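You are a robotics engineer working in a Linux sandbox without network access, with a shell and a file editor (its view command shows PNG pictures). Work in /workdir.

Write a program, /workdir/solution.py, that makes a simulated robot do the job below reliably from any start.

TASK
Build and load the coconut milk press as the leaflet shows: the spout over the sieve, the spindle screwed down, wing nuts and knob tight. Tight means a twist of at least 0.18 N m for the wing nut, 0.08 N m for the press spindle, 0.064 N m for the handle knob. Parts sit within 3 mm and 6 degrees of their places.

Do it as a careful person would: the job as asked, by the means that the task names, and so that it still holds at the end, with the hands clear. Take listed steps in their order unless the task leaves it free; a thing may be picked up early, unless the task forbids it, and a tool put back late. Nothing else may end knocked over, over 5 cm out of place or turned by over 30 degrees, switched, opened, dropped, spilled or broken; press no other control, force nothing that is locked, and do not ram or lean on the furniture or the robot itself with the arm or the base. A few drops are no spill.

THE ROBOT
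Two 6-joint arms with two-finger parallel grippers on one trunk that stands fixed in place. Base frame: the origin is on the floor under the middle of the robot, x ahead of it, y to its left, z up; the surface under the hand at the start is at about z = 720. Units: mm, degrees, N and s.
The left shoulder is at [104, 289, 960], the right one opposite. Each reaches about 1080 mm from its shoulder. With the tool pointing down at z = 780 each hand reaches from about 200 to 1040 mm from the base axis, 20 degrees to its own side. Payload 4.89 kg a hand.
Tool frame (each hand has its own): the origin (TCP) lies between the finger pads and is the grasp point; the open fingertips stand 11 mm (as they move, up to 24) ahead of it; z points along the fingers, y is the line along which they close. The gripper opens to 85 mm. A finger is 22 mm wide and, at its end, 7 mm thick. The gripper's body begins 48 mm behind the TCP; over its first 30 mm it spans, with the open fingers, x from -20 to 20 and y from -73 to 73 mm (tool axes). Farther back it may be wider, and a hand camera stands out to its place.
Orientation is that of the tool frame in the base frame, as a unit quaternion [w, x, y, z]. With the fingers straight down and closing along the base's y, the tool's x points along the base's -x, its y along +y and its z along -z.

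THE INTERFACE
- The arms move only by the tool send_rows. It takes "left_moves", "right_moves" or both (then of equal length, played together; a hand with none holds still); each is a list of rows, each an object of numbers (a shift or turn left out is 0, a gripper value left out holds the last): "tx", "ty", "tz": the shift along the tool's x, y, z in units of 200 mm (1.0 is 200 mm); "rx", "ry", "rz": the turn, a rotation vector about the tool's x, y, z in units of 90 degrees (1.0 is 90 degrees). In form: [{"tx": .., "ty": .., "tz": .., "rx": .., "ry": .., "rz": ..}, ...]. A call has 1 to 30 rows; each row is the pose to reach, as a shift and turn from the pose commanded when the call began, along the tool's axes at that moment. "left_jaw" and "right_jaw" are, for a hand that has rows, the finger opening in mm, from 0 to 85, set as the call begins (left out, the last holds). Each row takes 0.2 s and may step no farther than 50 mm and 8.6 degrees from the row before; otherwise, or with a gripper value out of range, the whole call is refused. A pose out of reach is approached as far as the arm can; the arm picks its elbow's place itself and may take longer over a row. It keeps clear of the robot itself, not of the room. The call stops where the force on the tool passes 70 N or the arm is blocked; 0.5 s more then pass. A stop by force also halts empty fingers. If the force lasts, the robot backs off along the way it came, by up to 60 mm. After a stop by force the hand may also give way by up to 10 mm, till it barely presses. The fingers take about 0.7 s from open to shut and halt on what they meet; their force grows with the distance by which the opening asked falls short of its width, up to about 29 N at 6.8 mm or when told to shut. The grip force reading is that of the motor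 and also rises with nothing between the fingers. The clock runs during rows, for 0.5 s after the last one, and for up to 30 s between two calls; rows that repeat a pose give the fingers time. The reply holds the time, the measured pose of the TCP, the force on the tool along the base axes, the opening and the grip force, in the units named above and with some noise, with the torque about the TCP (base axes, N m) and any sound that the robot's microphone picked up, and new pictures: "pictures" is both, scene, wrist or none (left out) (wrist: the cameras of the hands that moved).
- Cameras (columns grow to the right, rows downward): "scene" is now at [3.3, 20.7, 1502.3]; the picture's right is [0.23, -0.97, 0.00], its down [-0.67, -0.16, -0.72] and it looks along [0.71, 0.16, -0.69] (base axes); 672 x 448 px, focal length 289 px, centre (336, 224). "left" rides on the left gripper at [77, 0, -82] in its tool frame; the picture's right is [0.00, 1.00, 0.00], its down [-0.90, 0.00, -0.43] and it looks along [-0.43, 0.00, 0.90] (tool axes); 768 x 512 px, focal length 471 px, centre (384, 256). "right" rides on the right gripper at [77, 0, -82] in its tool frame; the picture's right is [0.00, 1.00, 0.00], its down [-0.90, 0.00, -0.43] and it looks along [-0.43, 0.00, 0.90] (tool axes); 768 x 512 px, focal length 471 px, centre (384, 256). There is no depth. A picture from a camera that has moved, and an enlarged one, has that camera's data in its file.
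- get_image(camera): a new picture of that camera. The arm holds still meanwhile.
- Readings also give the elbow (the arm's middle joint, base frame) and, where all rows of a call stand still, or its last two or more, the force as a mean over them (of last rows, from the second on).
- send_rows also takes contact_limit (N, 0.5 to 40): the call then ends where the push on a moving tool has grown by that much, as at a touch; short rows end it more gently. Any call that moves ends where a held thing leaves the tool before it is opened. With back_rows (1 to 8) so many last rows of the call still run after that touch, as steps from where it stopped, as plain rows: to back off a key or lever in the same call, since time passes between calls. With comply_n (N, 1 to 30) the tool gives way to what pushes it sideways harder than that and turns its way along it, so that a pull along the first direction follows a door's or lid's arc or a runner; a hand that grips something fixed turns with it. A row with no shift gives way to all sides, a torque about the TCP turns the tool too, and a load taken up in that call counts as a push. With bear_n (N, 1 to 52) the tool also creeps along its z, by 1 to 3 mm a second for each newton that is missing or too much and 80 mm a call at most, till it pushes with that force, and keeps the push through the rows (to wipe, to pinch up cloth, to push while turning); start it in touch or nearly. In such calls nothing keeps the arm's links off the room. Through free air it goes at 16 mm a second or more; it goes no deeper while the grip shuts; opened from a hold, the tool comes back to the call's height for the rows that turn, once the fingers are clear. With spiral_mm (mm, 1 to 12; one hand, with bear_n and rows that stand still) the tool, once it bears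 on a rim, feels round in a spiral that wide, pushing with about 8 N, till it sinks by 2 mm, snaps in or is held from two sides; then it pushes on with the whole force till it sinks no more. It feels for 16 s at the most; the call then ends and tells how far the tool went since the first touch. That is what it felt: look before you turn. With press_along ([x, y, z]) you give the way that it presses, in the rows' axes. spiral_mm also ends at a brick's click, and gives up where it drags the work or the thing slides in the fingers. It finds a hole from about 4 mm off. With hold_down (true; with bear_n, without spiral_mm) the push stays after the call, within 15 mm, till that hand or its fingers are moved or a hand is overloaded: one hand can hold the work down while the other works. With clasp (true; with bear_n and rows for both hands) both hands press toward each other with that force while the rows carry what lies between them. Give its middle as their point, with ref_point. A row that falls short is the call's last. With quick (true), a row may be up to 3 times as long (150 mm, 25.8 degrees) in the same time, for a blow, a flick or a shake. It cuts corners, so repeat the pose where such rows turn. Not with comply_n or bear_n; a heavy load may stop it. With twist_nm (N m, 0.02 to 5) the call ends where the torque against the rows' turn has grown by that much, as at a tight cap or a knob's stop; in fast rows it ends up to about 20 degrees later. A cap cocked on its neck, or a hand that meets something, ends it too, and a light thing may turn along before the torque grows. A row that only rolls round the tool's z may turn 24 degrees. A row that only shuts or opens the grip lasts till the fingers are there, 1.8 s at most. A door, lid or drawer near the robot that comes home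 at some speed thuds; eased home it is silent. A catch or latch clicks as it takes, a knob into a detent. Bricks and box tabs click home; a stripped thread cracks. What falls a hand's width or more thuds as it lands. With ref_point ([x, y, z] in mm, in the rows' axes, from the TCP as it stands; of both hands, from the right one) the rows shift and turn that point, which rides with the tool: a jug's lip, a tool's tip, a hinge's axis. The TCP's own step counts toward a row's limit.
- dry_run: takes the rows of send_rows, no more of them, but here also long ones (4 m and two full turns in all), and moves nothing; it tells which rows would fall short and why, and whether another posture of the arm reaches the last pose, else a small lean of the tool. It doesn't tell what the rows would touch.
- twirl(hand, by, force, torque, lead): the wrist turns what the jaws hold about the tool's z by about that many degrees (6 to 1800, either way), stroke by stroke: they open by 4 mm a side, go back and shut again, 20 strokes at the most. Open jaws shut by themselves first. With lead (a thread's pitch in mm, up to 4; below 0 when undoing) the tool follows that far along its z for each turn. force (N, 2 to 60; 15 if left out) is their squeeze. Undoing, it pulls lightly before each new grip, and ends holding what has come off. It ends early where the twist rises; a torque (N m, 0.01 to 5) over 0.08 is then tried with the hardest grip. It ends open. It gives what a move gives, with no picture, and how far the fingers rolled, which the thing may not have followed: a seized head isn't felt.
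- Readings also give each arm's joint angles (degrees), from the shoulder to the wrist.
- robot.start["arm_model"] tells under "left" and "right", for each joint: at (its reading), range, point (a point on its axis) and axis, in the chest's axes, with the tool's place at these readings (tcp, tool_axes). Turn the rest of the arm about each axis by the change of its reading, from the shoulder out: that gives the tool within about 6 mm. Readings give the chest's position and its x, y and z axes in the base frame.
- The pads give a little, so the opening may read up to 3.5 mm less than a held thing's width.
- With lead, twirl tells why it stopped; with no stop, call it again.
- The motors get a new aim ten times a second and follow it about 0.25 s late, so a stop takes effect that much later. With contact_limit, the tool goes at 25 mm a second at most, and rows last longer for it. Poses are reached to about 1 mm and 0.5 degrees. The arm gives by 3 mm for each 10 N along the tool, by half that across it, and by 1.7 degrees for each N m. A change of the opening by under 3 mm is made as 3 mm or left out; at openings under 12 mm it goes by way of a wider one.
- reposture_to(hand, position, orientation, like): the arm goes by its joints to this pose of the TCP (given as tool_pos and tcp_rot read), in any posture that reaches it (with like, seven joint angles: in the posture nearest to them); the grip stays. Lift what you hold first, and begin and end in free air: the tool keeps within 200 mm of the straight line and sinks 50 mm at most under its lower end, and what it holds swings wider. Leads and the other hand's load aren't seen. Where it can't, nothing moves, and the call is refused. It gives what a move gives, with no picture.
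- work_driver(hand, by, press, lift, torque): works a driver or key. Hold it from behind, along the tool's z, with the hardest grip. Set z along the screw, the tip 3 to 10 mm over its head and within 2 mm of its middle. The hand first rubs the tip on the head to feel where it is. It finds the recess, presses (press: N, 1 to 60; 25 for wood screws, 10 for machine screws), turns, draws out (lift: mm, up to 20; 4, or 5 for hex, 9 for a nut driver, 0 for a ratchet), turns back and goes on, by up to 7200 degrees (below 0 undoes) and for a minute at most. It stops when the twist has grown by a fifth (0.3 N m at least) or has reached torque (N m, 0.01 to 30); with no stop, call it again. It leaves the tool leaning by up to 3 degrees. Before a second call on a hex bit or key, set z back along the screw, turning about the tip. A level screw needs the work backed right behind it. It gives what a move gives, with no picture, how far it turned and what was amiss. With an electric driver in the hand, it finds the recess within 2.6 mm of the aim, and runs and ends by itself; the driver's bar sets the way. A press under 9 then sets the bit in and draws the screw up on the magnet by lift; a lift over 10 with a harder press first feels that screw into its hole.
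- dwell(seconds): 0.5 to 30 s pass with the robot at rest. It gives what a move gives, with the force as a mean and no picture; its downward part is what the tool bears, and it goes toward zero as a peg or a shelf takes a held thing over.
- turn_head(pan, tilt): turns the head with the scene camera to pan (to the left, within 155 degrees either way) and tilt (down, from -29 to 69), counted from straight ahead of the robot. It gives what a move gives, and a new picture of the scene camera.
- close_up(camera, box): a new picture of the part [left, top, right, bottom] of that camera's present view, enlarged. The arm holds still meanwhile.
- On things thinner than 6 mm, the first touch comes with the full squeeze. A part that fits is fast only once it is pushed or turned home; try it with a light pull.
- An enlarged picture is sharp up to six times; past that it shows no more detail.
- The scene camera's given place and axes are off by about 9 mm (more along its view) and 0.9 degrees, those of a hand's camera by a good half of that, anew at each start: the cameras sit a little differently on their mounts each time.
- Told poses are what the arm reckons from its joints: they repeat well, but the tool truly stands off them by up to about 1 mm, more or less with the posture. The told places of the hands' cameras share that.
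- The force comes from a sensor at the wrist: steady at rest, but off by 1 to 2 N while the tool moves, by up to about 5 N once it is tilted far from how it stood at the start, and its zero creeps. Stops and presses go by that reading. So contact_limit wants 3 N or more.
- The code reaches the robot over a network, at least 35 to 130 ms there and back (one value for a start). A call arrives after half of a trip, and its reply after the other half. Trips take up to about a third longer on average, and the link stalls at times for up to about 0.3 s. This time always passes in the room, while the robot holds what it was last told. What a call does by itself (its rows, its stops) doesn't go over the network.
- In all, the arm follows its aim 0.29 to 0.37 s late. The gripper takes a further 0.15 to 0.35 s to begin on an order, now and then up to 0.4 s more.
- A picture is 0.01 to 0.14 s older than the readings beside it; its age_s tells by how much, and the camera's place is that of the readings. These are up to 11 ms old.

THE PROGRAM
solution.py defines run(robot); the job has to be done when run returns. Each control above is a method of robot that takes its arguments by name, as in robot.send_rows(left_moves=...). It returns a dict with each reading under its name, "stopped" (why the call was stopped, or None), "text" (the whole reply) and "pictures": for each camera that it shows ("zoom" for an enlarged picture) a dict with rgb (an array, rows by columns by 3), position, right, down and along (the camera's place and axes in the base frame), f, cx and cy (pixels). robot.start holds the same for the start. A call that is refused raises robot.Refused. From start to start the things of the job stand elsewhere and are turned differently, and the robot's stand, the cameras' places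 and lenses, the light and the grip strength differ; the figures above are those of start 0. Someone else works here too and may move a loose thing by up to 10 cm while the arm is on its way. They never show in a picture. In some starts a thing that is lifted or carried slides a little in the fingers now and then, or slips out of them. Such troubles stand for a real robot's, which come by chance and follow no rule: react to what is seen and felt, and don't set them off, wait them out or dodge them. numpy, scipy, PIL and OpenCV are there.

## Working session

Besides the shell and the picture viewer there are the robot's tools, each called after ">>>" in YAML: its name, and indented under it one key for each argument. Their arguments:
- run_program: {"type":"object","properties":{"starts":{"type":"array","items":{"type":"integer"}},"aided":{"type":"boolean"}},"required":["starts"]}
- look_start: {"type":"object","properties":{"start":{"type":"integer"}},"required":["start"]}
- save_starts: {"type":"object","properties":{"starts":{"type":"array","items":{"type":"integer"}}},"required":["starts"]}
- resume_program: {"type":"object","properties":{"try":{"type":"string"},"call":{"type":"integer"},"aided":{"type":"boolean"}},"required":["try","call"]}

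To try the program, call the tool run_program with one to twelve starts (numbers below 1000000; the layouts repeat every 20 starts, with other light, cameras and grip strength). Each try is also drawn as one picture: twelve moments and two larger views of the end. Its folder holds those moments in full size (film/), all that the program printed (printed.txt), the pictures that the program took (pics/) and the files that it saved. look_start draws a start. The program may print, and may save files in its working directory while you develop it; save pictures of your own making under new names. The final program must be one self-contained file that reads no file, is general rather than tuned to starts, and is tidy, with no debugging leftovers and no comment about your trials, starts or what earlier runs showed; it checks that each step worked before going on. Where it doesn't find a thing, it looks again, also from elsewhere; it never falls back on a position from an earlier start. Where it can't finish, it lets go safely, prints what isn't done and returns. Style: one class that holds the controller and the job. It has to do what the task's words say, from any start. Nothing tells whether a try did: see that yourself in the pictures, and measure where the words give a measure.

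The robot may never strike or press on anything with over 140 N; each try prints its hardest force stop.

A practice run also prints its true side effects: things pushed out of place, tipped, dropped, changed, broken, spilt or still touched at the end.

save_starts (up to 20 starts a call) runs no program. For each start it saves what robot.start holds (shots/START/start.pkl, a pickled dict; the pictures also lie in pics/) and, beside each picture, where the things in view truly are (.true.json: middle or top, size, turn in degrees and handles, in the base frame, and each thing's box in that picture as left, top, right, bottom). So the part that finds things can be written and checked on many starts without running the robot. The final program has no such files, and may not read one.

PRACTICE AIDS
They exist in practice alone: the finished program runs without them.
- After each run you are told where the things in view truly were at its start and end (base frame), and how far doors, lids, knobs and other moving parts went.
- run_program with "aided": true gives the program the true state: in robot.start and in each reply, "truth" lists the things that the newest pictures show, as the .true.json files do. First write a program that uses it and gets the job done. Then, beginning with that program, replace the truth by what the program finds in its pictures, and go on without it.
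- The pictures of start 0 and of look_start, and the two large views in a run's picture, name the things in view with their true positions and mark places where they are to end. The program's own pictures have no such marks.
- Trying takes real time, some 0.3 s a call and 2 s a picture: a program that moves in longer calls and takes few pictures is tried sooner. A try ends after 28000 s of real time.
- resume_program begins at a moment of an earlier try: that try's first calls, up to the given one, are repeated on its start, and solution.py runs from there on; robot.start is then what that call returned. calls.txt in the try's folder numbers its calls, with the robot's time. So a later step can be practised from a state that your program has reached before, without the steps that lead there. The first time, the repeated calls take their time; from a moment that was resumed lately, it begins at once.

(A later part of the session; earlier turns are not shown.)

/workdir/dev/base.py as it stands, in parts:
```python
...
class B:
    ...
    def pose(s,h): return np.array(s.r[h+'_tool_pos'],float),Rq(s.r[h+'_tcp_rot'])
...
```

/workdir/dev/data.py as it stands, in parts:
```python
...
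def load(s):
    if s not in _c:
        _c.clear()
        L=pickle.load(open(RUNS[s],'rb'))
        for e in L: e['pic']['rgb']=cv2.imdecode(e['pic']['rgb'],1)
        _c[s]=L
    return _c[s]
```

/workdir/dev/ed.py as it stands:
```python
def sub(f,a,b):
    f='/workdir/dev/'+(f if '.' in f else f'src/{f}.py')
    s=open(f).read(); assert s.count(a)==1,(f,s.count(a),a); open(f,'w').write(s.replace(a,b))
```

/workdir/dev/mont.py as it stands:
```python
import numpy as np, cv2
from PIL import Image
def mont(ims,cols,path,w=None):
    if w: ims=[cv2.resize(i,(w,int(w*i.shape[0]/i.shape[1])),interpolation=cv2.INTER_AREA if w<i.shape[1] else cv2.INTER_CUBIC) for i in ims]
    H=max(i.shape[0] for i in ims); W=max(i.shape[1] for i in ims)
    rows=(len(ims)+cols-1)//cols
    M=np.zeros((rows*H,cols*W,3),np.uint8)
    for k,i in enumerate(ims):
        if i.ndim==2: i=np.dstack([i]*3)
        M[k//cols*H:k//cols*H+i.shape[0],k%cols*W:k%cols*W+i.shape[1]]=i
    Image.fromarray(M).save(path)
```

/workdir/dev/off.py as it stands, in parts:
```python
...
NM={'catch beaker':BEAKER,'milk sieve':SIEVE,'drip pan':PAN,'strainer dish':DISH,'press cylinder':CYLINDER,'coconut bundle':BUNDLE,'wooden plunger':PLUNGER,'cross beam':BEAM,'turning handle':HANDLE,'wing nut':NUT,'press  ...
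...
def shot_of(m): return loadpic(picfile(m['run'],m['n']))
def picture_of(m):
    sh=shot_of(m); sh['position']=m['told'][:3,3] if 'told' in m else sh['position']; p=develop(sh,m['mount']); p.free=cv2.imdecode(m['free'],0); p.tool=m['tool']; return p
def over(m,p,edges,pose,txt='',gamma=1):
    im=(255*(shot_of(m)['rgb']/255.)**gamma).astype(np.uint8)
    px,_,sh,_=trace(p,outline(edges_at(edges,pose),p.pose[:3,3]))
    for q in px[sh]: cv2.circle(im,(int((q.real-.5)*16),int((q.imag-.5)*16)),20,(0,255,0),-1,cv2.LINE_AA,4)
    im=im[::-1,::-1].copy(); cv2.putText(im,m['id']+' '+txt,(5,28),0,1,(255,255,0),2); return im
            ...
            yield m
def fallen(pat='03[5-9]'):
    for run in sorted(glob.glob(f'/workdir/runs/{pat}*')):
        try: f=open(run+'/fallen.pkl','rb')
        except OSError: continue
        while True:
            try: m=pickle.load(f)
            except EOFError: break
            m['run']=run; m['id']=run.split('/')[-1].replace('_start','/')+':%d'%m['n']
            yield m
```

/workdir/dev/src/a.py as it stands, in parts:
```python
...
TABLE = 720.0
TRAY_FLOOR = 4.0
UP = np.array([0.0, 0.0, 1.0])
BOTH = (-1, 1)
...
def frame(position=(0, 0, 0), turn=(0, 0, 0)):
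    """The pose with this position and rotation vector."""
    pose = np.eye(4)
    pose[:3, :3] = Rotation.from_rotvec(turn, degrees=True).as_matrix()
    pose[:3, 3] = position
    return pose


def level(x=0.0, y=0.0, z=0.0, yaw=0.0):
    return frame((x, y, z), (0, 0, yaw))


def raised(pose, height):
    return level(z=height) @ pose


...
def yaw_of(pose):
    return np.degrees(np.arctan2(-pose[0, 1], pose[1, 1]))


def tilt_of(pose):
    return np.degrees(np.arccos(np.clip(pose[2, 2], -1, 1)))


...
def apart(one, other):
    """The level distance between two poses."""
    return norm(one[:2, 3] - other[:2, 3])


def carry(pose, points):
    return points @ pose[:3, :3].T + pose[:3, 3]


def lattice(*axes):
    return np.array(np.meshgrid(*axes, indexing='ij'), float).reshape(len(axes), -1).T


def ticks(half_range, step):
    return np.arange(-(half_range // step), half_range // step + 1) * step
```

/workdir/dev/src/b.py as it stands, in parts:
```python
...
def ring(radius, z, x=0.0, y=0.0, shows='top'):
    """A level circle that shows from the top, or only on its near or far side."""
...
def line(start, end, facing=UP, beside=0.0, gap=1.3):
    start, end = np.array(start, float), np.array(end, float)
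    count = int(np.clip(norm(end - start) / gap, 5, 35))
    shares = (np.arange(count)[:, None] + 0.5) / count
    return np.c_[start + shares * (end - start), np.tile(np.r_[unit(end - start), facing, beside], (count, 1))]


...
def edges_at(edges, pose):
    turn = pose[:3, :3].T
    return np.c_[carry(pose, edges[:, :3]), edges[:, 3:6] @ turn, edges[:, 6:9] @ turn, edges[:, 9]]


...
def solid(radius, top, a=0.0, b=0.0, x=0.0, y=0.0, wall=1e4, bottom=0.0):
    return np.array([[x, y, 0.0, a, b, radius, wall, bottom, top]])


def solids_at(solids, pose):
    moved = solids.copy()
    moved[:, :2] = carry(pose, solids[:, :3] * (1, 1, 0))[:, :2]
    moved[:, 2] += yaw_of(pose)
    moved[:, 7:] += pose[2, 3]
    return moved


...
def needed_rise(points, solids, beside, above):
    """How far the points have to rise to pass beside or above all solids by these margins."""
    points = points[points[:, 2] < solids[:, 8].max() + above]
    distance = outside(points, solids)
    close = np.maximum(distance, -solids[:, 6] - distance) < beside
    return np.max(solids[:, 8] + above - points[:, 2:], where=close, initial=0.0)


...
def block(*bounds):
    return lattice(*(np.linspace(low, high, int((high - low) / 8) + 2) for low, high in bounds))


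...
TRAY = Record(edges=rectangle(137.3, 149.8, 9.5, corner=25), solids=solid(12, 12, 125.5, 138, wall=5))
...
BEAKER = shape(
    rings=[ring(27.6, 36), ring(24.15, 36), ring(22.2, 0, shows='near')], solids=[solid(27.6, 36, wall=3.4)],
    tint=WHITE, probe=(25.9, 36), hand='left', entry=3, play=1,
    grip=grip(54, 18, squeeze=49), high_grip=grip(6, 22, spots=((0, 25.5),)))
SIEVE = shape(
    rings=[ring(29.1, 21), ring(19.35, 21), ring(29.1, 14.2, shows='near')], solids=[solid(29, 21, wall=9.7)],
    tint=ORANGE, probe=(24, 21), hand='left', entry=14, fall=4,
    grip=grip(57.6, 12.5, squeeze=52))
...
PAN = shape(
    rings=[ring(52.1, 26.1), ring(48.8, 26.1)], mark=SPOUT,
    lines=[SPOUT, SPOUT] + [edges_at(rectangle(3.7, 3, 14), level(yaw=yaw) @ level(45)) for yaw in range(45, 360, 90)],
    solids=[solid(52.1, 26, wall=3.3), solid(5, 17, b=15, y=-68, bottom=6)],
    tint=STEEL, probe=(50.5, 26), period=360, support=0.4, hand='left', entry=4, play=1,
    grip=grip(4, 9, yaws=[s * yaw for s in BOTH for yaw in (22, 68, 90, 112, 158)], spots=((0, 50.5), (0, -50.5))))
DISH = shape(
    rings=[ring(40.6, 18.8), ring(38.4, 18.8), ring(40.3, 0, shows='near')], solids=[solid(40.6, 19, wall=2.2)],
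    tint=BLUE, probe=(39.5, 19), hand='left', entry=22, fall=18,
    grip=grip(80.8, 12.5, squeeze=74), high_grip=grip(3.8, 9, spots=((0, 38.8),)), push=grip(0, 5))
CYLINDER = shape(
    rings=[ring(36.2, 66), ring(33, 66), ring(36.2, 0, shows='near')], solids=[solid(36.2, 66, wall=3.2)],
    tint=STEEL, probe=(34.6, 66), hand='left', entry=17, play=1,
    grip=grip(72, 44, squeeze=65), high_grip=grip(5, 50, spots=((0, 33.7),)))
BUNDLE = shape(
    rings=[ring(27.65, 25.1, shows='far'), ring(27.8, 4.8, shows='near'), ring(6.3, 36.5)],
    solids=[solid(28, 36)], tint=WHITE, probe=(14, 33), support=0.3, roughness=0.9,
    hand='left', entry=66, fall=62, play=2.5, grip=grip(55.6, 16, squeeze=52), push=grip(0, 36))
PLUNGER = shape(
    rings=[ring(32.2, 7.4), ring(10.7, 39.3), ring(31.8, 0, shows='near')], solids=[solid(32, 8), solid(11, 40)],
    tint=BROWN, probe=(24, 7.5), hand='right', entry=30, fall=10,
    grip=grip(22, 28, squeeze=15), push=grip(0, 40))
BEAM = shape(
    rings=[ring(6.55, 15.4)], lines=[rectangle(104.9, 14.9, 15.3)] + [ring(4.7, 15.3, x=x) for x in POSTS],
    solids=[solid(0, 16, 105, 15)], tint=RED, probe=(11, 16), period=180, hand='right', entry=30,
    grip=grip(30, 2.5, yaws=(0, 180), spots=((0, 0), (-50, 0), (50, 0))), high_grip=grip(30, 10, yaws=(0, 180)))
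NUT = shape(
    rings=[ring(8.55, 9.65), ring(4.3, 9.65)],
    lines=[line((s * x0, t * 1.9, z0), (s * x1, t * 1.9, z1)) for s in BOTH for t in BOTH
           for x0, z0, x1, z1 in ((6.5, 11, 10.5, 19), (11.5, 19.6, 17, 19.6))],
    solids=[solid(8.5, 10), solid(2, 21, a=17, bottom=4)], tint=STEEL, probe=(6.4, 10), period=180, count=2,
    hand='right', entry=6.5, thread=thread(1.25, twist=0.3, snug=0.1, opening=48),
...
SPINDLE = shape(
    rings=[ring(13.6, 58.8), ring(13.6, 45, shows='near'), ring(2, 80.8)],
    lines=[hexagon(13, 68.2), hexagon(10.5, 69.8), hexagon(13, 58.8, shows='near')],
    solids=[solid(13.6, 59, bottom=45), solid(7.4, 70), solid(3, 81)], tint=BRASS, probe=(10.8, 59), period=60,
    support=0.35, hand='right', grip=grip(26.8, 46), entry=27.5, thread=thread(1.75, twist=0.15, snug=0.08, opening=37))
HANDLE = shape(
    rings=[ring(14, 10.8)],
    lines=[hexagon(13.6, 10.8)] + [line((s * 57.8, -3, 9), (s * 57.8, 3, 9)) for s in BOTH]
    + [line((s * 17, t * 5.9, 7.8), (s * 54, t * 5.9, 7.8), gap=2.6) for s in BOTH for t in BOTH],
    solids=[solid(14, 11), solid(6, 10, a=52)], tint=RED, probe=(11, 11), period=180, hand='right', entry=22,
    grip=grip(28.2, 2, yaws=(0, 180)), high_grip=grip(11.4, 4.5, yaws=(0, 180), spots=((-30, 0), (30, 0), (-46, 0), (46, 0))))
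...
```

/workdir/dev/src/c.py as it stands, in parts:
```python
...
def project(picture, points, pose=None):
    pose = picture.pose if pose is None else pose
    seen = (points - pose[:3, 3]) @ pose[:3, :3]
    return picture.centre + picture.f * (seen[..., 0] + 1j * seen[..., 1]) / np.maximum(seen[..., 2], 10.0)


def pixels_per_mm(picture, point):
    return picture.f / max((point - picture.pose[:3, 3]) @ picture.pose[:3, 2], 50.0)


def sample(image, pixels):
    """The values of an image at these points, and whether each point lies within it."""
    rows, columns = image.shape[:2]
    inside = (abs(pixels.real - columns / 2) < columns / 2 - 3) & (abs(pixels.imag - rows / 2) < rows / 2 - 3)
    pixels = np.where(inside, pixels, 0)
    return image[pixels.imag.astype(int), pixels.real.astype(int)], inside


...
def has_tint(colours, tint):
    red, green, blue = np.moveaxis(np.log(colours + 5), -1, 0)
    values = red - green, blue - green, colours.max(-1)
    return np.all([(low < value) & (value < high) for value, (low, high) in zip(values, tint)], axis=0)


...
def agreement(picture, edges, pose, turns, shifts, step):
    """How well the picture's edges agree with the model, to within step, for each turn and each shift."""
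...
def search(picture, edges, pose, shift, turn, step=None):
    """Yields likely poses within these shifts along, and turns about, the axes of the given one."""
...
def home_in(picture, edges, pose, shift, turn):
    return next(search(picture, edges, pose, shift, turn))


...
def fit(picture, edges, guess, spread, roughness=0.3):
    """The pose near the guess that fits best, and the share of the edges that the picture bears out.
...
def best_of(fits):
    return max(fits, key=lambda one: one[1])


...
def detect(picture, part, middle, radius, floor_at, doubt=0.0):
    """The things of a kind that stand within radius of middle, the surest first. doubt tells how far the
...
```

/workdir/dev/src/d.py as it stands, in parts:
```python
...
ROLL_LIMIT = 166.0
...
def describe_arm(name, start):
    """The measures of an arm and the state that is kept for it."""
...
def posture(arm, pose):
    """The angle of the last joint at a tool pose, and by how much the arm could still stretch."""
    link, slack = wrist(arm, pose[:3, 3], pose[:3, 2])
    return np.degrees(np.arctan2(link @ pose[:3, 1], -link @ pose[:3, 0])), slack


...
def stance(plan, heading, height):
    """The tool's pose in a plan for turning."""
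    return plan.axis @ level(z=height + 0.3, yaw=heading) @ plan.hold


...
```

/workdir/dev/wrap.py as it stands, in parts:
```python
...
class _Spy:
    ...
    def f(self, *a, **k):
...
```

View /workdir/v/a.png

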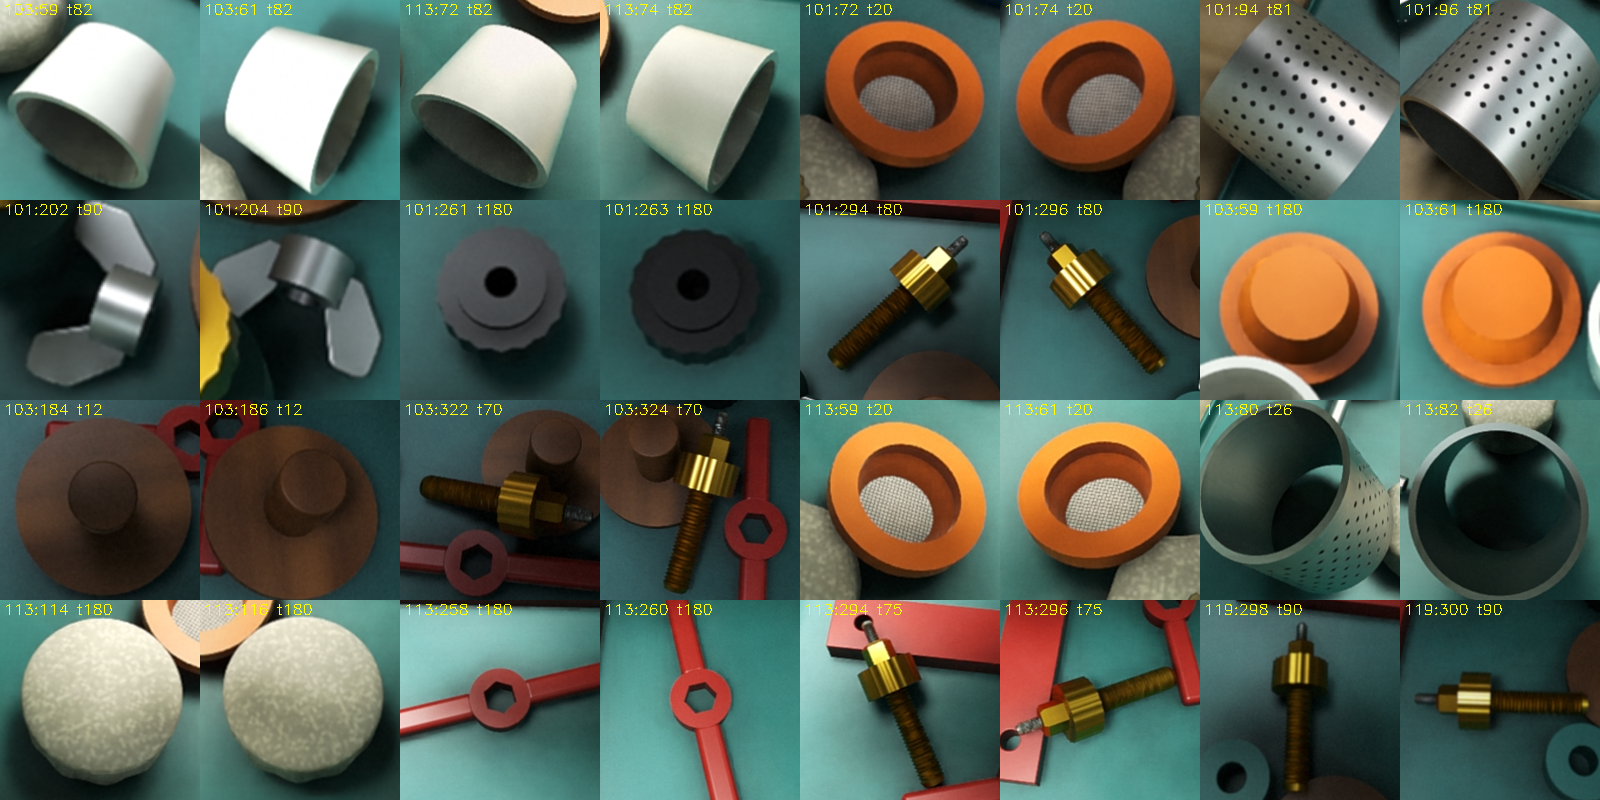

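```bash
cd /workdir/dev; cp -r src old/src_before_fallen; python3 - <<'E'
from off import *
st=pickle.load(open('/workdir/shots/0/start.pkl','rb'))
a=describe_arm('left',st); print(a.hand,a.link,a.span,a.side)
ms=[m for m in fallen() if m['name']=='wing nut']
print(ms[0]['t'])
ims=[]
for m in ms[1:]:
    p=picture_of(m); c=project(p,np.array(m['t']['centre'])); im=shot_of(m)['rgb']
    im=cv2.getRectSubPix(im,(130,130),(c.real,c.imag)); im=cv2.resize(im,(520,520),interpolation=cv2.INTER_CUBIC); ims.append(im)
    print(pixels_per_mm(p,np.array(m['t']['centre']))*4)
mont(ims,3,'/workdir/v/a.png',w=520)
E
```

```text
242.08413000000002 100.01109999999994 816.9589554700092 -134.02138000000005
{'name': 'wing nut', 'centre': [775.0, -184.0, 732.0], 'size': [38.0, 17.0, 21.0], 'yaw': -13.0, 'tilt': 90, 'foot_top_z': [718.0, 746.0]}
9.605684478013895
9.611318471117096
9.615639129753298
```

View /workdir/v/a.png

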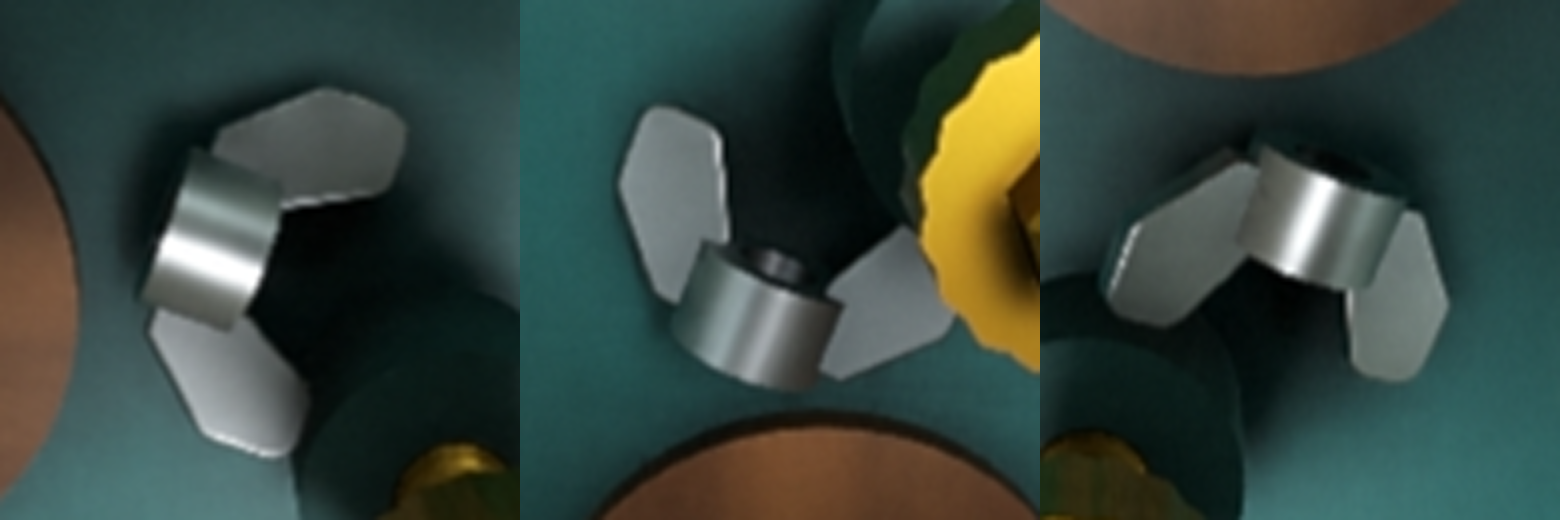

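```bash
cd /workdir/dev; python3 - <<'E'
from ed import sub
sub('b','''def rectangle(''','''def band(low, bottom, high, top):
    """A round body with the radius low at its bottom and high at its top, as it shows lying on its side."""
    sides = np.vstack([line((0, 0, bottom), (0, 0, top), (-1, 0, 0), side, gap=0.7) for side in BOTH])
    sides[:, 9] *= np.interp(sides[:, 2], (bottom, top), (low, high))
    return np.vstack([sides, ring(low, bottom, shows='near'), ring(high, top, shows='near')])


def polygon(corners, facing):
    return np.vstack([line(start, end, facing) for start, end in zip(corners, corners[1:])])


def rectangle(''')
sub('b','''block((-38, 38), (-38, 38), (-165, -160))])''','''block((-38, 38), (-38, 38), (-165, -160)),
                        lattice(ticks(56, 14), ticks(56, 14), (-205, -245, -290))])''')
sub('b','''open=opening, on_wall=spots[0][1] != 0,''','''open=opening, spots=spots,''')
sub('b','''0.0 if way.on_wall else''','''0.0 if way.spots[0][1] else''')
sub('b','''                            high_grip=None, push=None, thread=None), **more})
''','''                            high_grip=None, push=None, thread=None, upright=None, rest=np.eye(4),
                            sway=(0, 0, min(period, 180) / 2)), **more})


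def fallen(part, tilt, sides=(), way=None, spin=0):
    """A part that leans, or lies and shows these sides, as a shape of its own. Its grip closes along the
    axis of the tilt, and rest is the part's pose in its frame."""
    way = way or part.grip
    edges = np.vstack([part.edges if part.period == 180 and not sides else part.rings, *sides])
    body = edges[:, :3] if sides else part.hull
    rest = frame(turn=(0, tilt, 0)) @ level(z=-way.tips - 6, yaw=spin)
    waist = -carry(rest, body)[:, 2].min()
    rest = raised(rest, waist)
    edges, hull = edges_at(edges, rest), carry(rest, body)
    return Record(**{**vars(part), **dict(
        rings=edges, edges=edges, hull=hull, probe=carry(rest, part.probe), height=hull[:, 2].max(), period=360,
        mark=None, fall=10, upright=part, rest=rest, sway=(0, 12, 10), support=max(part.support, 0.45),
        grip=grip(way.width, waist - 6, way.squeeze, (0, 180), way.spots[:1]))})
''')
sub('b','''TRAY = Record(edges=rectangle(137.3, 149.8, 9.5, corner=25), solids=solid(12, 12, 125.5, 138, wall=5))''',
'''TRAY = Record(edges=rectangle(137.3, 149.8, 9.5, corner=25),
              solids=np.vstack([solid(12, TRAY_FLOOR - 1, 125.5, 138), solid(12, 12, 125.5, 138, wall=5)]))''')
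sub('b','''period=360, support=0.4, hand='left', entry=4, play=1,''','''period=360, sway=(0, 0, 20), support=0.4, hand='left', entry=4, play=1,''')
sub('b','''# The leaflet's steps''','''WINGS = [polygon([(s * x, 2, z) for x, z in ((9, 1), (18, 12), (19, 18), (15.5, 21), (11, 19.5), (7, 10))], (0, 1, 0))
         for s in BOTH]
FALLEN = [fallen(part, tilt) for part in (BEAKER, SIEVE, PAN, CYLINDER, BUNDLE, PLUNGER, BEAM, HANDLE) for tilt in (12, 26)] + [
    fallen(DISH, 15, way=DISH.high_grip),
    fallen(BEAKER, 82, [band(22.2, 0, 27.6, 36)]),
    fallen(CYLINDER, 88, [band(36.2, 0, 36.2, 66)]),
    fallen(SPINDLE, 80, [band(5.8, 0, 5.8, 45), band(13.6, 45, 13.6, 58.8), band(7, 58.8, 7, 68), band(2.8, 70, 2.8, 80)]),
    fallen(NUT, 90, [edges_at(band(8.5, 0, 8.5, 9.65), level(yaw=-90)), *WINGS], grip(37, 10), spin=90)]

# The leaflet's steps''')
sub('e','level(z=TABLE - 5))]','level(z=TABLE - 1))]')
sub('e','solids_at(TRAY.solids, tray)) < 0]','solids_at(TRAY.solids[:1], tray)) < 0]')
sub('d','''    if abs(roll) > ROLL_LIMIT or min(slack, posture(arm, raised(pose, max(975 - pose[2, 3], 45)))[1]) < 4:
        return np.inf
''','''    slack, lean = min(slack, posture(arm, raised(pose, max(975 - pose[2, 3], 45)))[1]), 180 - tilt_of(pose)
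    if abs(roll) > ROLL_LIMIT or slack < 4 or lean > 58:
        return np.inf
''')
sub('d','''    return abs(roll) / 20 + sum(6 for margin in (6, 12) if needed_rise(points, solids, margin, 1.5) > rise + 2)''',
'''    tight = sum(needed_rise(points, solids, margin, 1.5) > rise + 2 for margin in (6, 12))
    return abs(roll) / 20 + 4 * max(lean - 43, 0) + 6 * tight''')
sub('d','''(0 if part is PAN else apart(stance, np.eye(4)) / 5)''','''norm(stance[:2, 3]) / 5''')
sub('c','''    step = max(norm(part.rings[0, :2]) / 10, 2.5)
''','''    step, turns = max(part.core / 10, 2.5), np.zeros((1, 3))
    if part.upright:
        step, turns = min(part.core / 2.5, 5), lattice([0], [0], range(0, 360, 12))
''')
sub('c','''    scores = agreement(picture, part.rings[::1 + len(part.rings) // 45], middle, [(0, 0, 0)], shifts, step)[0]
    found = []
''','''    scores = agreement(picture, part.rings[::1 + len(part.rings) // 45], middle, turns, shifts, step)
    turns, scores, found = turns[scores.argmax(0)], scores.max(0), []
''')
sub('c','''middle @ frame(shifts[best]), (step, step, 0), (0, 0, 0))''','''middle @ frame(shifts[best], turns[best]), (step, step, 0), (0, 0, 0))''')
sub('c','''            guesses = itertools.islice(search(picture, part.edges, pose, (3, 3, 0), (0, 0, part.period / 2)), 5)
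            spread = (2, 2, doubt / 4, doubt / 40, doubt / 40, 3 if part.period else 0)
''','''            turn = part.sway if part.upright else (0, 0, part.period / 2)
            guesses = itertools.islice(search(picture, part.edges, pose, (3, 3, 0), turn), 5)
            spread = (2, 2, 1, 1, 2, 3) if part.upright else (2, 2, doubt / 4, doubt / 40, doubt / 40, 3 if part.period else 0)
''')
E
cat > t_fall.py <<'E'
from off import *
ims=[]
pats=sys.argv[1:] 
for m in fallen_pics():
    if m['dist']<300 or m['t']['tilt']>120 or (pats and not any(p in m['id']+m['name'] for p in pats)): continue
    p=picture_of(m); part=NM[m['name']]; c=np.array(m['t']['centre']); t0=time.time(); out=[]
    mid=level(c[0]+30,c[1]-40,722); best=None
    for v in FALLEN:
        if v.upright is not part: continue
        for th in detect(p,v,mid,290,lambda pose:724):
            P=th.pose@v.rest; mp=carry(P,np.array([0,0,part.height/2]))
            out.append((th.margin+v.support,'v%d sup %.2f err %.1f dz %.1f tilt %.0f'%(round(tilt_of(v.rest)),th.margin+v.support,norm((mp-c)[:2]),(mp-c)[2],tilt_of(P)),th))
    out.sort(key=lambda o:-o[0])
    print(m['id'],m['name'],'tilt',m['t']['tilt'],'%.0fs'%(time.time()-t0),' | '.join(o[1] for o in out[:4]),flush=True)
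    if out:
        th=out[0][2]; im=over(m,p,th.part.edges,th.pose)[::-1,::-1].copy(); q=project(p,c)
        ims.append(cv2.resize(cv2.getRectSubPix(im,(160,160),(q.real,q.imag)),(320,320),interpolation=cv2.INTER_CUBIC))
mont(ims,5,'/workdir/v/a.png',w=300)
E
sed -i 's/^def fallen(pat/def fallen_pics(pat/' off.py; python3 t_fall.py
```

```text
035/103:57 catch beaker tilt 82 7s v82 sup 0.91 err 1.7 dz 5.3 tilt 80 | v82 sup 0.56 err 248.3 dz -9.7 tilt 79
035/113:70 catch beaker tilt 82 7s v82 sup 0.93 err 0.7 dz 3.2 tilt 81 | v12 sup 0.61 err 231.1 dz -1.9 tilt 11 | v82 sup 0.54 err 261.1 dz -9.4 tilt 75 | v82 sup 0.47 err 199.3 dz 2.0 tilt 82
037/101:70 milk sieve tilt 20 4s v12 sup 0.84 err 0.5 dz 0.1 tilt 20 | v12 sup 0.83 err 0.6 dz -0.8 tilt 18 | v26 sup 0.76 err 2.3 dz 5.5 tilt 19 | v12 sup 0.54 err 216.9 dz 0.1 tilt 10
037/101:92 press cylinder tilt 81 7s v88 sup 0.67 err 354.2 dz -1.2 tilt 98 | v88 sup 0.58 err 356.5 dz -4.7 tilt 84
037/101:200 wing nut tilt 90 5s v90 sup 0.52 err 127.1 dz 0.6 tilt 91 | v90 sup 0.47 err 141.8 dz 0.1 tilt 86 | v90 sup 0.47 err 15.7 dz 1.1 tilt 95 | v90 sup 0.45 err 130.2 dz 1.2 tilt 97
037/101:292 press spindle tilt 80 2s 
038/103:182 wooden plunger tilt 12 5s v12 sup 0.68 err 0.6 dz 0.2 tilt 12 | v26 sup 0.66 err 0.7 dz 3.2 tilt 12 | v26 sup 0.64 err 0.6 dz 4.0 tilt 13 | v12 sup 0.54 err 2.1 dz -0.9 tilt 7
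038/103:320 press spindle tilt 70 2s v80 sup 0.47 err 22.0 dz -6.6 tilt 81
038/113:57 milk sieve tilt 20 4s v12 sup 0.89 err 1.1 dz -0.8 tilt 20 | v26 sup 0.88 err 0.6 dz 0.7 tilt 20 | v12 sup 0.87 err 1.1 dz -0.8 tilt 18 | v26 sup 0.46 err 233.5 dz 5.0 tilt 13
038/113:78 press cylinder tilt 26 6s v26 sup 0.63 err 8.5 dz 0.0 tilt 22 | v88 sup 0.58 err 114.2 dz -6.0 tilt 93 | v26 sup 0.55 err 177.5 dz -2.5 tilt 25 | v12 sup 0.54 err 8.7 dz -5.0 tilt 15
038/113:292 press spindle tilt 75 2s v80 sup 0.66 err 0.6 dz -4.5 tilt 74
038/119:296 press spindle tilt 90 2s 
```

```bash
cd /workdir/dev; cat > t_fall2.py <<'E'
from off import *
ims=[]
for m in fallen_pics():
    if m['t']['tilt']>120 or not any(p in m['id']+m['name'] for p in sys.argv[2:]) or m['dist']!=int(sys.argv[1]): continue
    p=picture_of(m); part=NM[m['name']]; c=np.array(m['t']['centre'])
    v=min((v for v in FALLEN if v.upright is part),key=lambda v:abs(tilt_of(v.rest)-m['t']['tilt']))
    best=[]
    off=carry(v.rest,np.array([0,0,part.height/2]))
    for yaw in range(0,360,20):
        g=level(*c[:2],724,yaw)@level(-off[0],-off[1])
        g=home_in(p,v.edges,g,(3,3,0),(0,10,10))
        best.append(fit(p,v.edges,g,(2,2,1,3,2,3)))
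    P,s=best_of(best)
    col,ins=sample(p.rgb,project(p,carry(P,v.probe))); col=np.median(col,0)
    step=min(part.core/2.5,5)
    sc=agreement(p,v.rings[::1+len(v.rings)//45],level(*P[:2,3],722),lattice([0],[0],range(0,360,12)),lattice(ticks(5,step),ticks(5,step),[0])+1,step).max()
    print(m['id'],m['name'],m['t']['tilt'],'sup %.2f'%s,'tilt %.0f'%tilt_of(P@v.rest),(carry(P,off)-c).round(1),col,has_tint(col,part.tint),'coarse %.2f'%sc)
    im=over(m,p,v.edges,P,gamma=.7)[::-1,::-1].copy(); q=project(p,c); h=int(2.6*max(part.height/2,part.core,20)*pixels_per_mm(p,c))
    ims.append(cv2.resize(cv2.getRectSubPix(im,(h,h),(q.real,q.imag)),(400,400),interpolation=cv2.INTER_CUBIC))
mont(ims,4,'/workdir/v/a.png',w=380)
E
python3 t_fall2.py 410 spindle cylinder nut
```

```text
037/101:92 press cylinder 81 sup 0.64 tilt 98 [-0.5 -0.6 -0.7] [ 93.23543 108.85324 101.63255] True coarse 0.28
037/101:200 wing nut 90 sup 0.63 tilt 104 [ 2.8 -1.4  1.7] [98.78475  89.51162  52.475784] False coarse 0.37
037/101:292 press spindle 80 sup 0.62 tilt 82 [ 0.7 -1.1 -2.5] [54.153923 54.935078 30.607826] True coarse 0.23
038/103:320 press spindle 70 sup 0.59 tilt 72 [-0.8 -1.3 -4.5] [55.98639  42.448742 14.209764] True coarse 0.37
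038/113:78 press cylinder 26 sup 0.82 tilt 26 [-0.7 -0.4 -0. ] [82.831955 96.98914  86.8365  ] True coarse 0.87
038/113:292 press spindle 75 sup 0.66 tilt 74 [ 0.6  0.3 -4.5] [80.110306  37.422962   4.4115124] True coarse 0.29
038/119:296 press spindle 90 sup 0.46 tilt 90 [ 0.4  0.8 -0.2] [30.00652  36.268246 18.680246] False coarse 0.26
```

View /workdir/v/a.png

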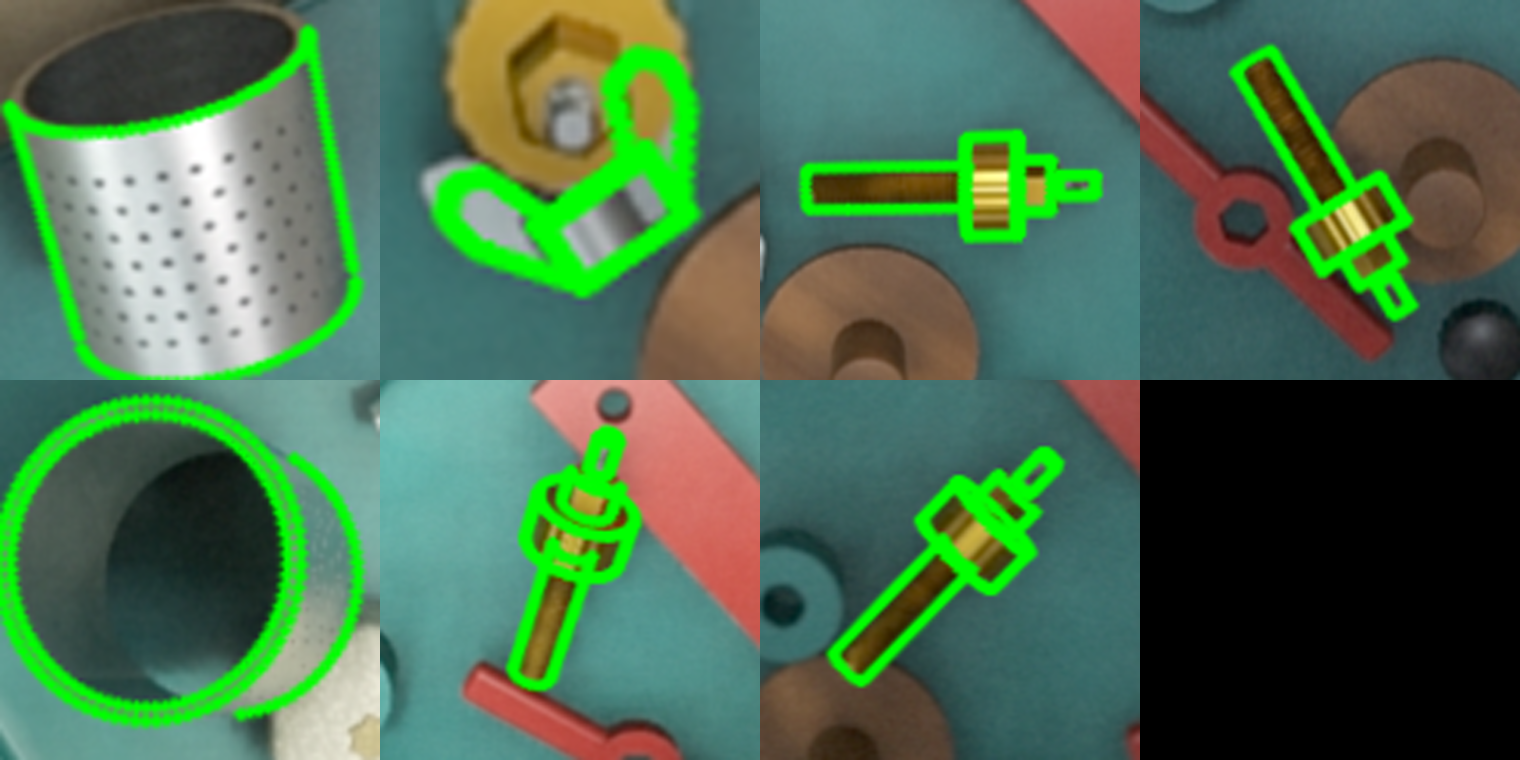

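```bash
cd /workdir/dev; python3 - <<'E'
from ed import sub
sub('c','''    step, turns = max(part.core / 10, 2.5), np.zeros((1, 3))
    if part.upright:
        step, turns = min(part.core / 2.5, 5), lattice([0], [0], range(0, 360, 12))
''','''    step = max(part.core / (7 if part.upright else 10), 2.5)
    turns = lattice([0], [0], range(0, 360, 10) if part.upright else [0])
''')
sub('b','''    edges, hull = edges_at(edges, rest), carry(rest, body)
''','''    edges, hull = edges_at(edges, rest), carry(rest, body)
    probe = carry(rest, sides[0][:, :3] * UP if sides else part.probe)
''')
sub('b','probe=carry(rest, part.probe), height','probe=probe, height')
E
python3 t_fall.py spindle cylinder nut beaker
```

```text
035/103:57 catch beaker tilt 82 13s v82 sup 0.92 err 0.8 dz 1.6 tilt 82 | v12 sup 0.50 err 212.8 dz -1.4 tilt 7
035/113:70 catch beaker tilt 82 12s v82 sup 0.91 err 0.4 dz 0.8 tilt 82 | v12 sup 0.63 err 235.7 dz -2.0 tilt 6 | v82 sup 0.52 err 233.3 dz 0.3 tilt 85 | v82 sup 0.51 err 228.0 dz 0.1 tilt 85
037/101:92 press cylinder tilt 81 8s v88 sup 0.67 err 355.2 dz -1.5 tilt 98 | v88 sup 0.64 err 0.9 dz -1.0 tilt 98 | v88 sup 0.61 err 1.4 dz -2.1 tilt 82 | v88 sup 0.46 err 250.1 dz -3.8 tilt 87
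037/101:200 wing nut tilt 90 9s v90 sup 0.57 err 306.4 dz 0.6 tilt 90
037/101:292 press spindle tilt 80 9s 
038/103:320 press spindle tilt 70 9s 
038/113:78 press cylinder tilt 26 7s v26 sup 0.81 err 0.8 dz -0.0 tilt 26 | v88 sup 0.75 err 250.0 dz -6.5 tilt 91 | v88 sup 0.71 err 230.0 dz -6.9 tilt 91 | v88 sup 0.63 err 79.7 dz -6.0 tilt 93
038/113:292 press spindle tilt 75 9s v80 sup 0.66 err 0.6 dz -4.5 tilt 74 | v80 sup 0.46 err 238.8 dz -1.9 tilt 91
038/119:296 press spindle tilt 90 9s 
```

```bash
cd /workdir/dev; cat > t_fall3.py <<'E'
from off import *
for m in fallen_pics():
    if m['t']['tilt']>120 or m['t']['tilt']<45 or m['dist']!=410: continue
    p=picture_of(m); part=NM[m['name']]; c=np.array(m['t']['centre'])
    v=min((v for v in FALLEN if v.upright is part),key=lambda v:abs(tilt_of(v.rest)-m['t']['tilt']))
    off=carry(v.rest,np.array([0,0,part.height/2]))
    P,s=best_of([fit(p,v.edges,home_in(p,v.edges,level(*c[:2],724,yaw)@level(-off[0],-off[1]),(3,3,0),(0,10,10)),(2,2,1,3,2,3)) for yaw in range(0,360,20)])
    mid=level(c[0]+30,c[1]-40,722); out=[]
    for step,n in ((2.5,45),(4,45),(4,100)):
        shifts=lattice(ticks(290,step),ticks(290,step),[0]); shifts=shifts[sample(p.free,project(p,carry(mid,shifts)))[1]]
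        turns=lattice([0],[0],range(0,360,10))
        S=agreement(p,v.rings[::1+len(v.rings)//n],mid,turns,shifts,step); sc=S.max(0)
        d=norm((carry(mid,shifts)-P[:3,3])[:,:2],axis=1); tr=sc[d<5].max()
        s2=sc.copy(); k=0
        while s2.max()>tr+1e-9 and k<500:
            b=s2.argmax(); s2[norm(shifts-shifts[b],axis=1)<12]=0; k+=1
        out.append('step %.1f/%d true %.2f max %.2f rank %d'%(step,n,tr,sc.max(),k))
    print(m['id'],m['name'],'sup %.2f'%s,' | '.join(out),flush=True)
E
python3 t_fall3.py
```

```text
035/103:57 catch beaker sup 0.93 step 2.5/45 true 0.63 max 0.63 rank 0 | step 4.0/45 true 0.62 max 0.63 rank 1 | step 4.0/100 true 0.66 max 0.66 rank 0
035/113:70 catch beaker sup 0.90 step 2.5/45 true 0.54 max 0.57 rank 4 | step 4.0/45 true 0.69 max 0.69 rank 0 | step 4.0/100 true 0.72 max 0.72 rank 0
037/101:92 press cylinder sup 0.64 step 2.5/45 true 0.21 max 0.54 rank 414 | step 4.0/45 true 0.26 max 0.59 rank 332 | step 4.0/100 true 0.24 max 0.59 rank 397
037/101:200 wing nut sup 0.63 step 2.5/45 true 0.33 max 0.41 rank 30 | step 4.0/45 true 0.33 max 0.49 rank 61 | step 4.0/100 true 0.30 max 0.48 rank 103
037/101:292 press spindle sup 0.62 step 2.5/45 true 0.29 max 0.40 rank 10 | step 4.0/45 true 0.24 max 0.42 rank 88 | step 4.0/100 true 0.23 max 0.40 rank 90
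038/103:320 press spindle sup 0.59 step 2.5/45 true 0.29 max 0.32 rank 4 | step 4.0/45 true 0.31 max 0.35 rank 11 | step 4.0/100 true 0.29 max 0.35 rank 7
038/113:292 press spindle sup 0.66 step 2.5/45 true 0.36 max 0.36 rank 0 | step 4.0/45 true 0.41 max 0.41 rank 0 | step 4.0/100 true 0.41 max 0.41 rank 0
038/119:296 press spindle sup 0.46 step 2.5/45 true 0.24 max 0.32 rank 12 | step 4.0/45 true 0.26 max 0.33 rank 16 | step 4.0/100 true 0.23 max 0.32 rank 45
```

```bash
cd /workdir/dev; python3 - <<'E'
from ed import sub
sub('c','''    for _ in range(30):
        best = scores.argmax()
        if scores[best] < 0.25 or len(found) >= part.count + 3:
''','''    least, most = (0.2, 20) if part.upright else (0.25, part.count + 3)
    for _ in range(26 + most):
        best = scores.argmax()
        if scores[best] < least or len(found) >= most:
''')
E
python3 t_fall.py spindle nut
```

```text
037/101:200 wing nut tilt 90 9s v90 sup 0.57 err 306.4 dz 0.6 tilt 90 | v90 sup 0.46 err 309.2 dz 0.6 tilt 90
037/101:292 press spindle tilt 80 10s v80 sup 0.62 err 1.6 dz -1.1 tilt 80
038/103:320 press spindle tilt 70 9s 
038/113:292 press spindle tilt 75 8s v80 sup 0.66 err 0.6 dz -4.5 tilt 74 | v80 sup 0.46 err 238.8 dz -1.9 tilt 91
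038/119:296 press spindle tilt 90 8s 
```

```bash
cd /workdir/dev; cat > t_fall4.py <<'E'
from off import *
for m in fallen_pics():
    if m['t']['tilt']>120 or m['t']['tilt']<45 or m['dist']!=410 or 'spindle' not in m['name']: continue
    p=picture_of(m); part=NM[m['name']]; c=np.array(m['t']['centre'])
    v=min((v for v in FALLEN if v.upright is part),key=lambda v:abs(tilt_of(v.rest)-m['t']['tilt']))
    off=carry(v.rest,np.array([0,0,part.height/2]))
    P,s=best_of([fit(p,v.edges,home_in(p,v.edges,level(*c[:2],724,yaw)@level(-off[0],-off[1]),(3,3,0),(0,10,10)),(2,2,1,3,2,3)) for yaw in range(0,360,20)])
    mid=level(c[0]+30,c[1]-40,722); step=2.5
    shifts=lattice(ticks(290,step),ticks(290,step),[0]); shifts=shifts[norm((carry(mid,shifts)-P[:3,3])[:,:2],axis=1)<25]
    turns=lattice([0],[0],range(0,360,10))
    S=agreement(p,v.rings[::1+len(v.rings)//45],mid,turns,shifts,step); b=S.max(0).argmax(); t=turns[S[:,b].argmax()]
    pose=home_in(p,v.rings,mid@frame(shifts[b],t),(step,step,0),(0,0,0))
    col=np.median(sample(p.rgb,project(p,carry(pose,v.probe)))[0],0)
    pose[2,3]=724
    fits=[fit(p,v.edges,g,(2,2,1,1,2,3)) for g in itertools.islice(search(p,v.edges,pose,(3,3,0),v.sway),5)]
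    print(m['id'],'true',P[:3,3].round(1),'%.0f'%yaw_of(P),'coarse',pose[:3,3].round(1),'%.0f'%yaw_of(pose),'%.2f'%S.max(),col.round(),has_tint(col,v.tint),['%.2f'%f[1] for f in fits])
E
python3 t_fall4.py; python3 t_fall2.py 200 spindle nut
```

```text
037/101:292 true [ 847.7 -222.5  721.4] -43 coarse [ 848.  -222.6  724. ] -40 0.29 [65. 40.  4.] True ['0.62', '0.63', '0.42', '0.62', '0.34']
038/103:320 true [ 723.4 -241.9  727.5] -103 coarse [ 718.1 -237.5  724. ] -110 0.32 [34. 28.  6.] True ['0.42', '0.38', '0.36', '0.29', '0.38']
038/113:292 true [ 788.3 -293.9  724.1] 22 coarse [ 785.5 -295.1  724. ] 20 0.36 [98. 72. 15.] True ['0.66', '0.64', '0.40', '0.36', '0.34']
038/119:296 true [ 740.3 -227.9  723.3] 2 coarse [ 737.1 -224.5  724. ] -70 0.24 [32. 65. 63.] False ['0.27', '0.26', '0.13', '0.15', '0.19']
037/101:202 wing nut 90 sup 0.57 tilt 87 [-0.1  0.4  0.2] [139.90305 146.91492 147.76521] True coarse 0.41
037/101:204 wing nut 90 sup 0.44 tilt 101 [-0.9  0.1  4.8] [117.93264 128.88506 129.98517] True coarse 0.42
037/101:206 wing nut 90 sup 0.46 tilt 80 [-0.4  0.2  6.2] [119.89743  125.42836  123.781784] True coarse 0.40
037/101:294 press spindle 80 sup 0.64 tilt 78 [ 0.6 -1.2  1.5] [54.695328  31.005836   3.2012897] True coarse 0.32
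037/101:296 press spindle 80 sup 0.58 tilt 79 [ 1.1 -1.   0.1] [49.377537  32.031704   1.7821639] True coarse 0.34
037/101:298 press spindle 80 sup 0.58 tilt 80 [ 1.1 -1.  -0. ] [65.112686 40.53035   4.999168] True coarse 0.33
038/103:322 press spindle 70 sup 0.41 tilt 71 [ 1.7 -0.4 -4.2] [43.540104  26.832272   2.7204268] True coarse 0.29
038/103:324 press spindle 70 sup 0.42 tilt 73 [ 0.1 -1.1 -3.9] [61.32702   33.924393   2.6412363] True coarse 0.39
038/103:326 press spindle 70 sup 0.62 tilt 70 [ 0.  -0.7 -0.3] [53.569004 37.89667   6.162463] True coarse 0.46
038/113:294 press spindle 75 sup 0.57 tilt 74 [0.3 0.6 0.7] [67.62974   41.52179    4.4395514] True coarse 0.32
038/113:296 press spindle 75 sup 0.63 tilt 75 [ 0.6  0.3 -0.9] [103.45543   75.25512   14.329801] True coarse 0.32
038/113:298 press spindle 75 sup 0.62 tilt 76 [ 0.2  0.6 -0.8] [52.58799  35.946014  5.17246 ] True coarse 0.28
038/119:298 press spindle 90 sup 0.50 tilt 88 [0.  0.6 0.3] [48.418392 31.157017  4.076432] True coarse 0.33
038/119:300 press spindle 90 sup 0.59 tilt 88 [0.3 1.2 1.4] [69.8817    43.77294    5.4385734] True coarse 0.28
038/119:302 press spindle 90 sup 0.48 tilt 87 [0.6 0.3 0.2] [38.697266  22.940872   1.6388022] True coarse 0.22
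```

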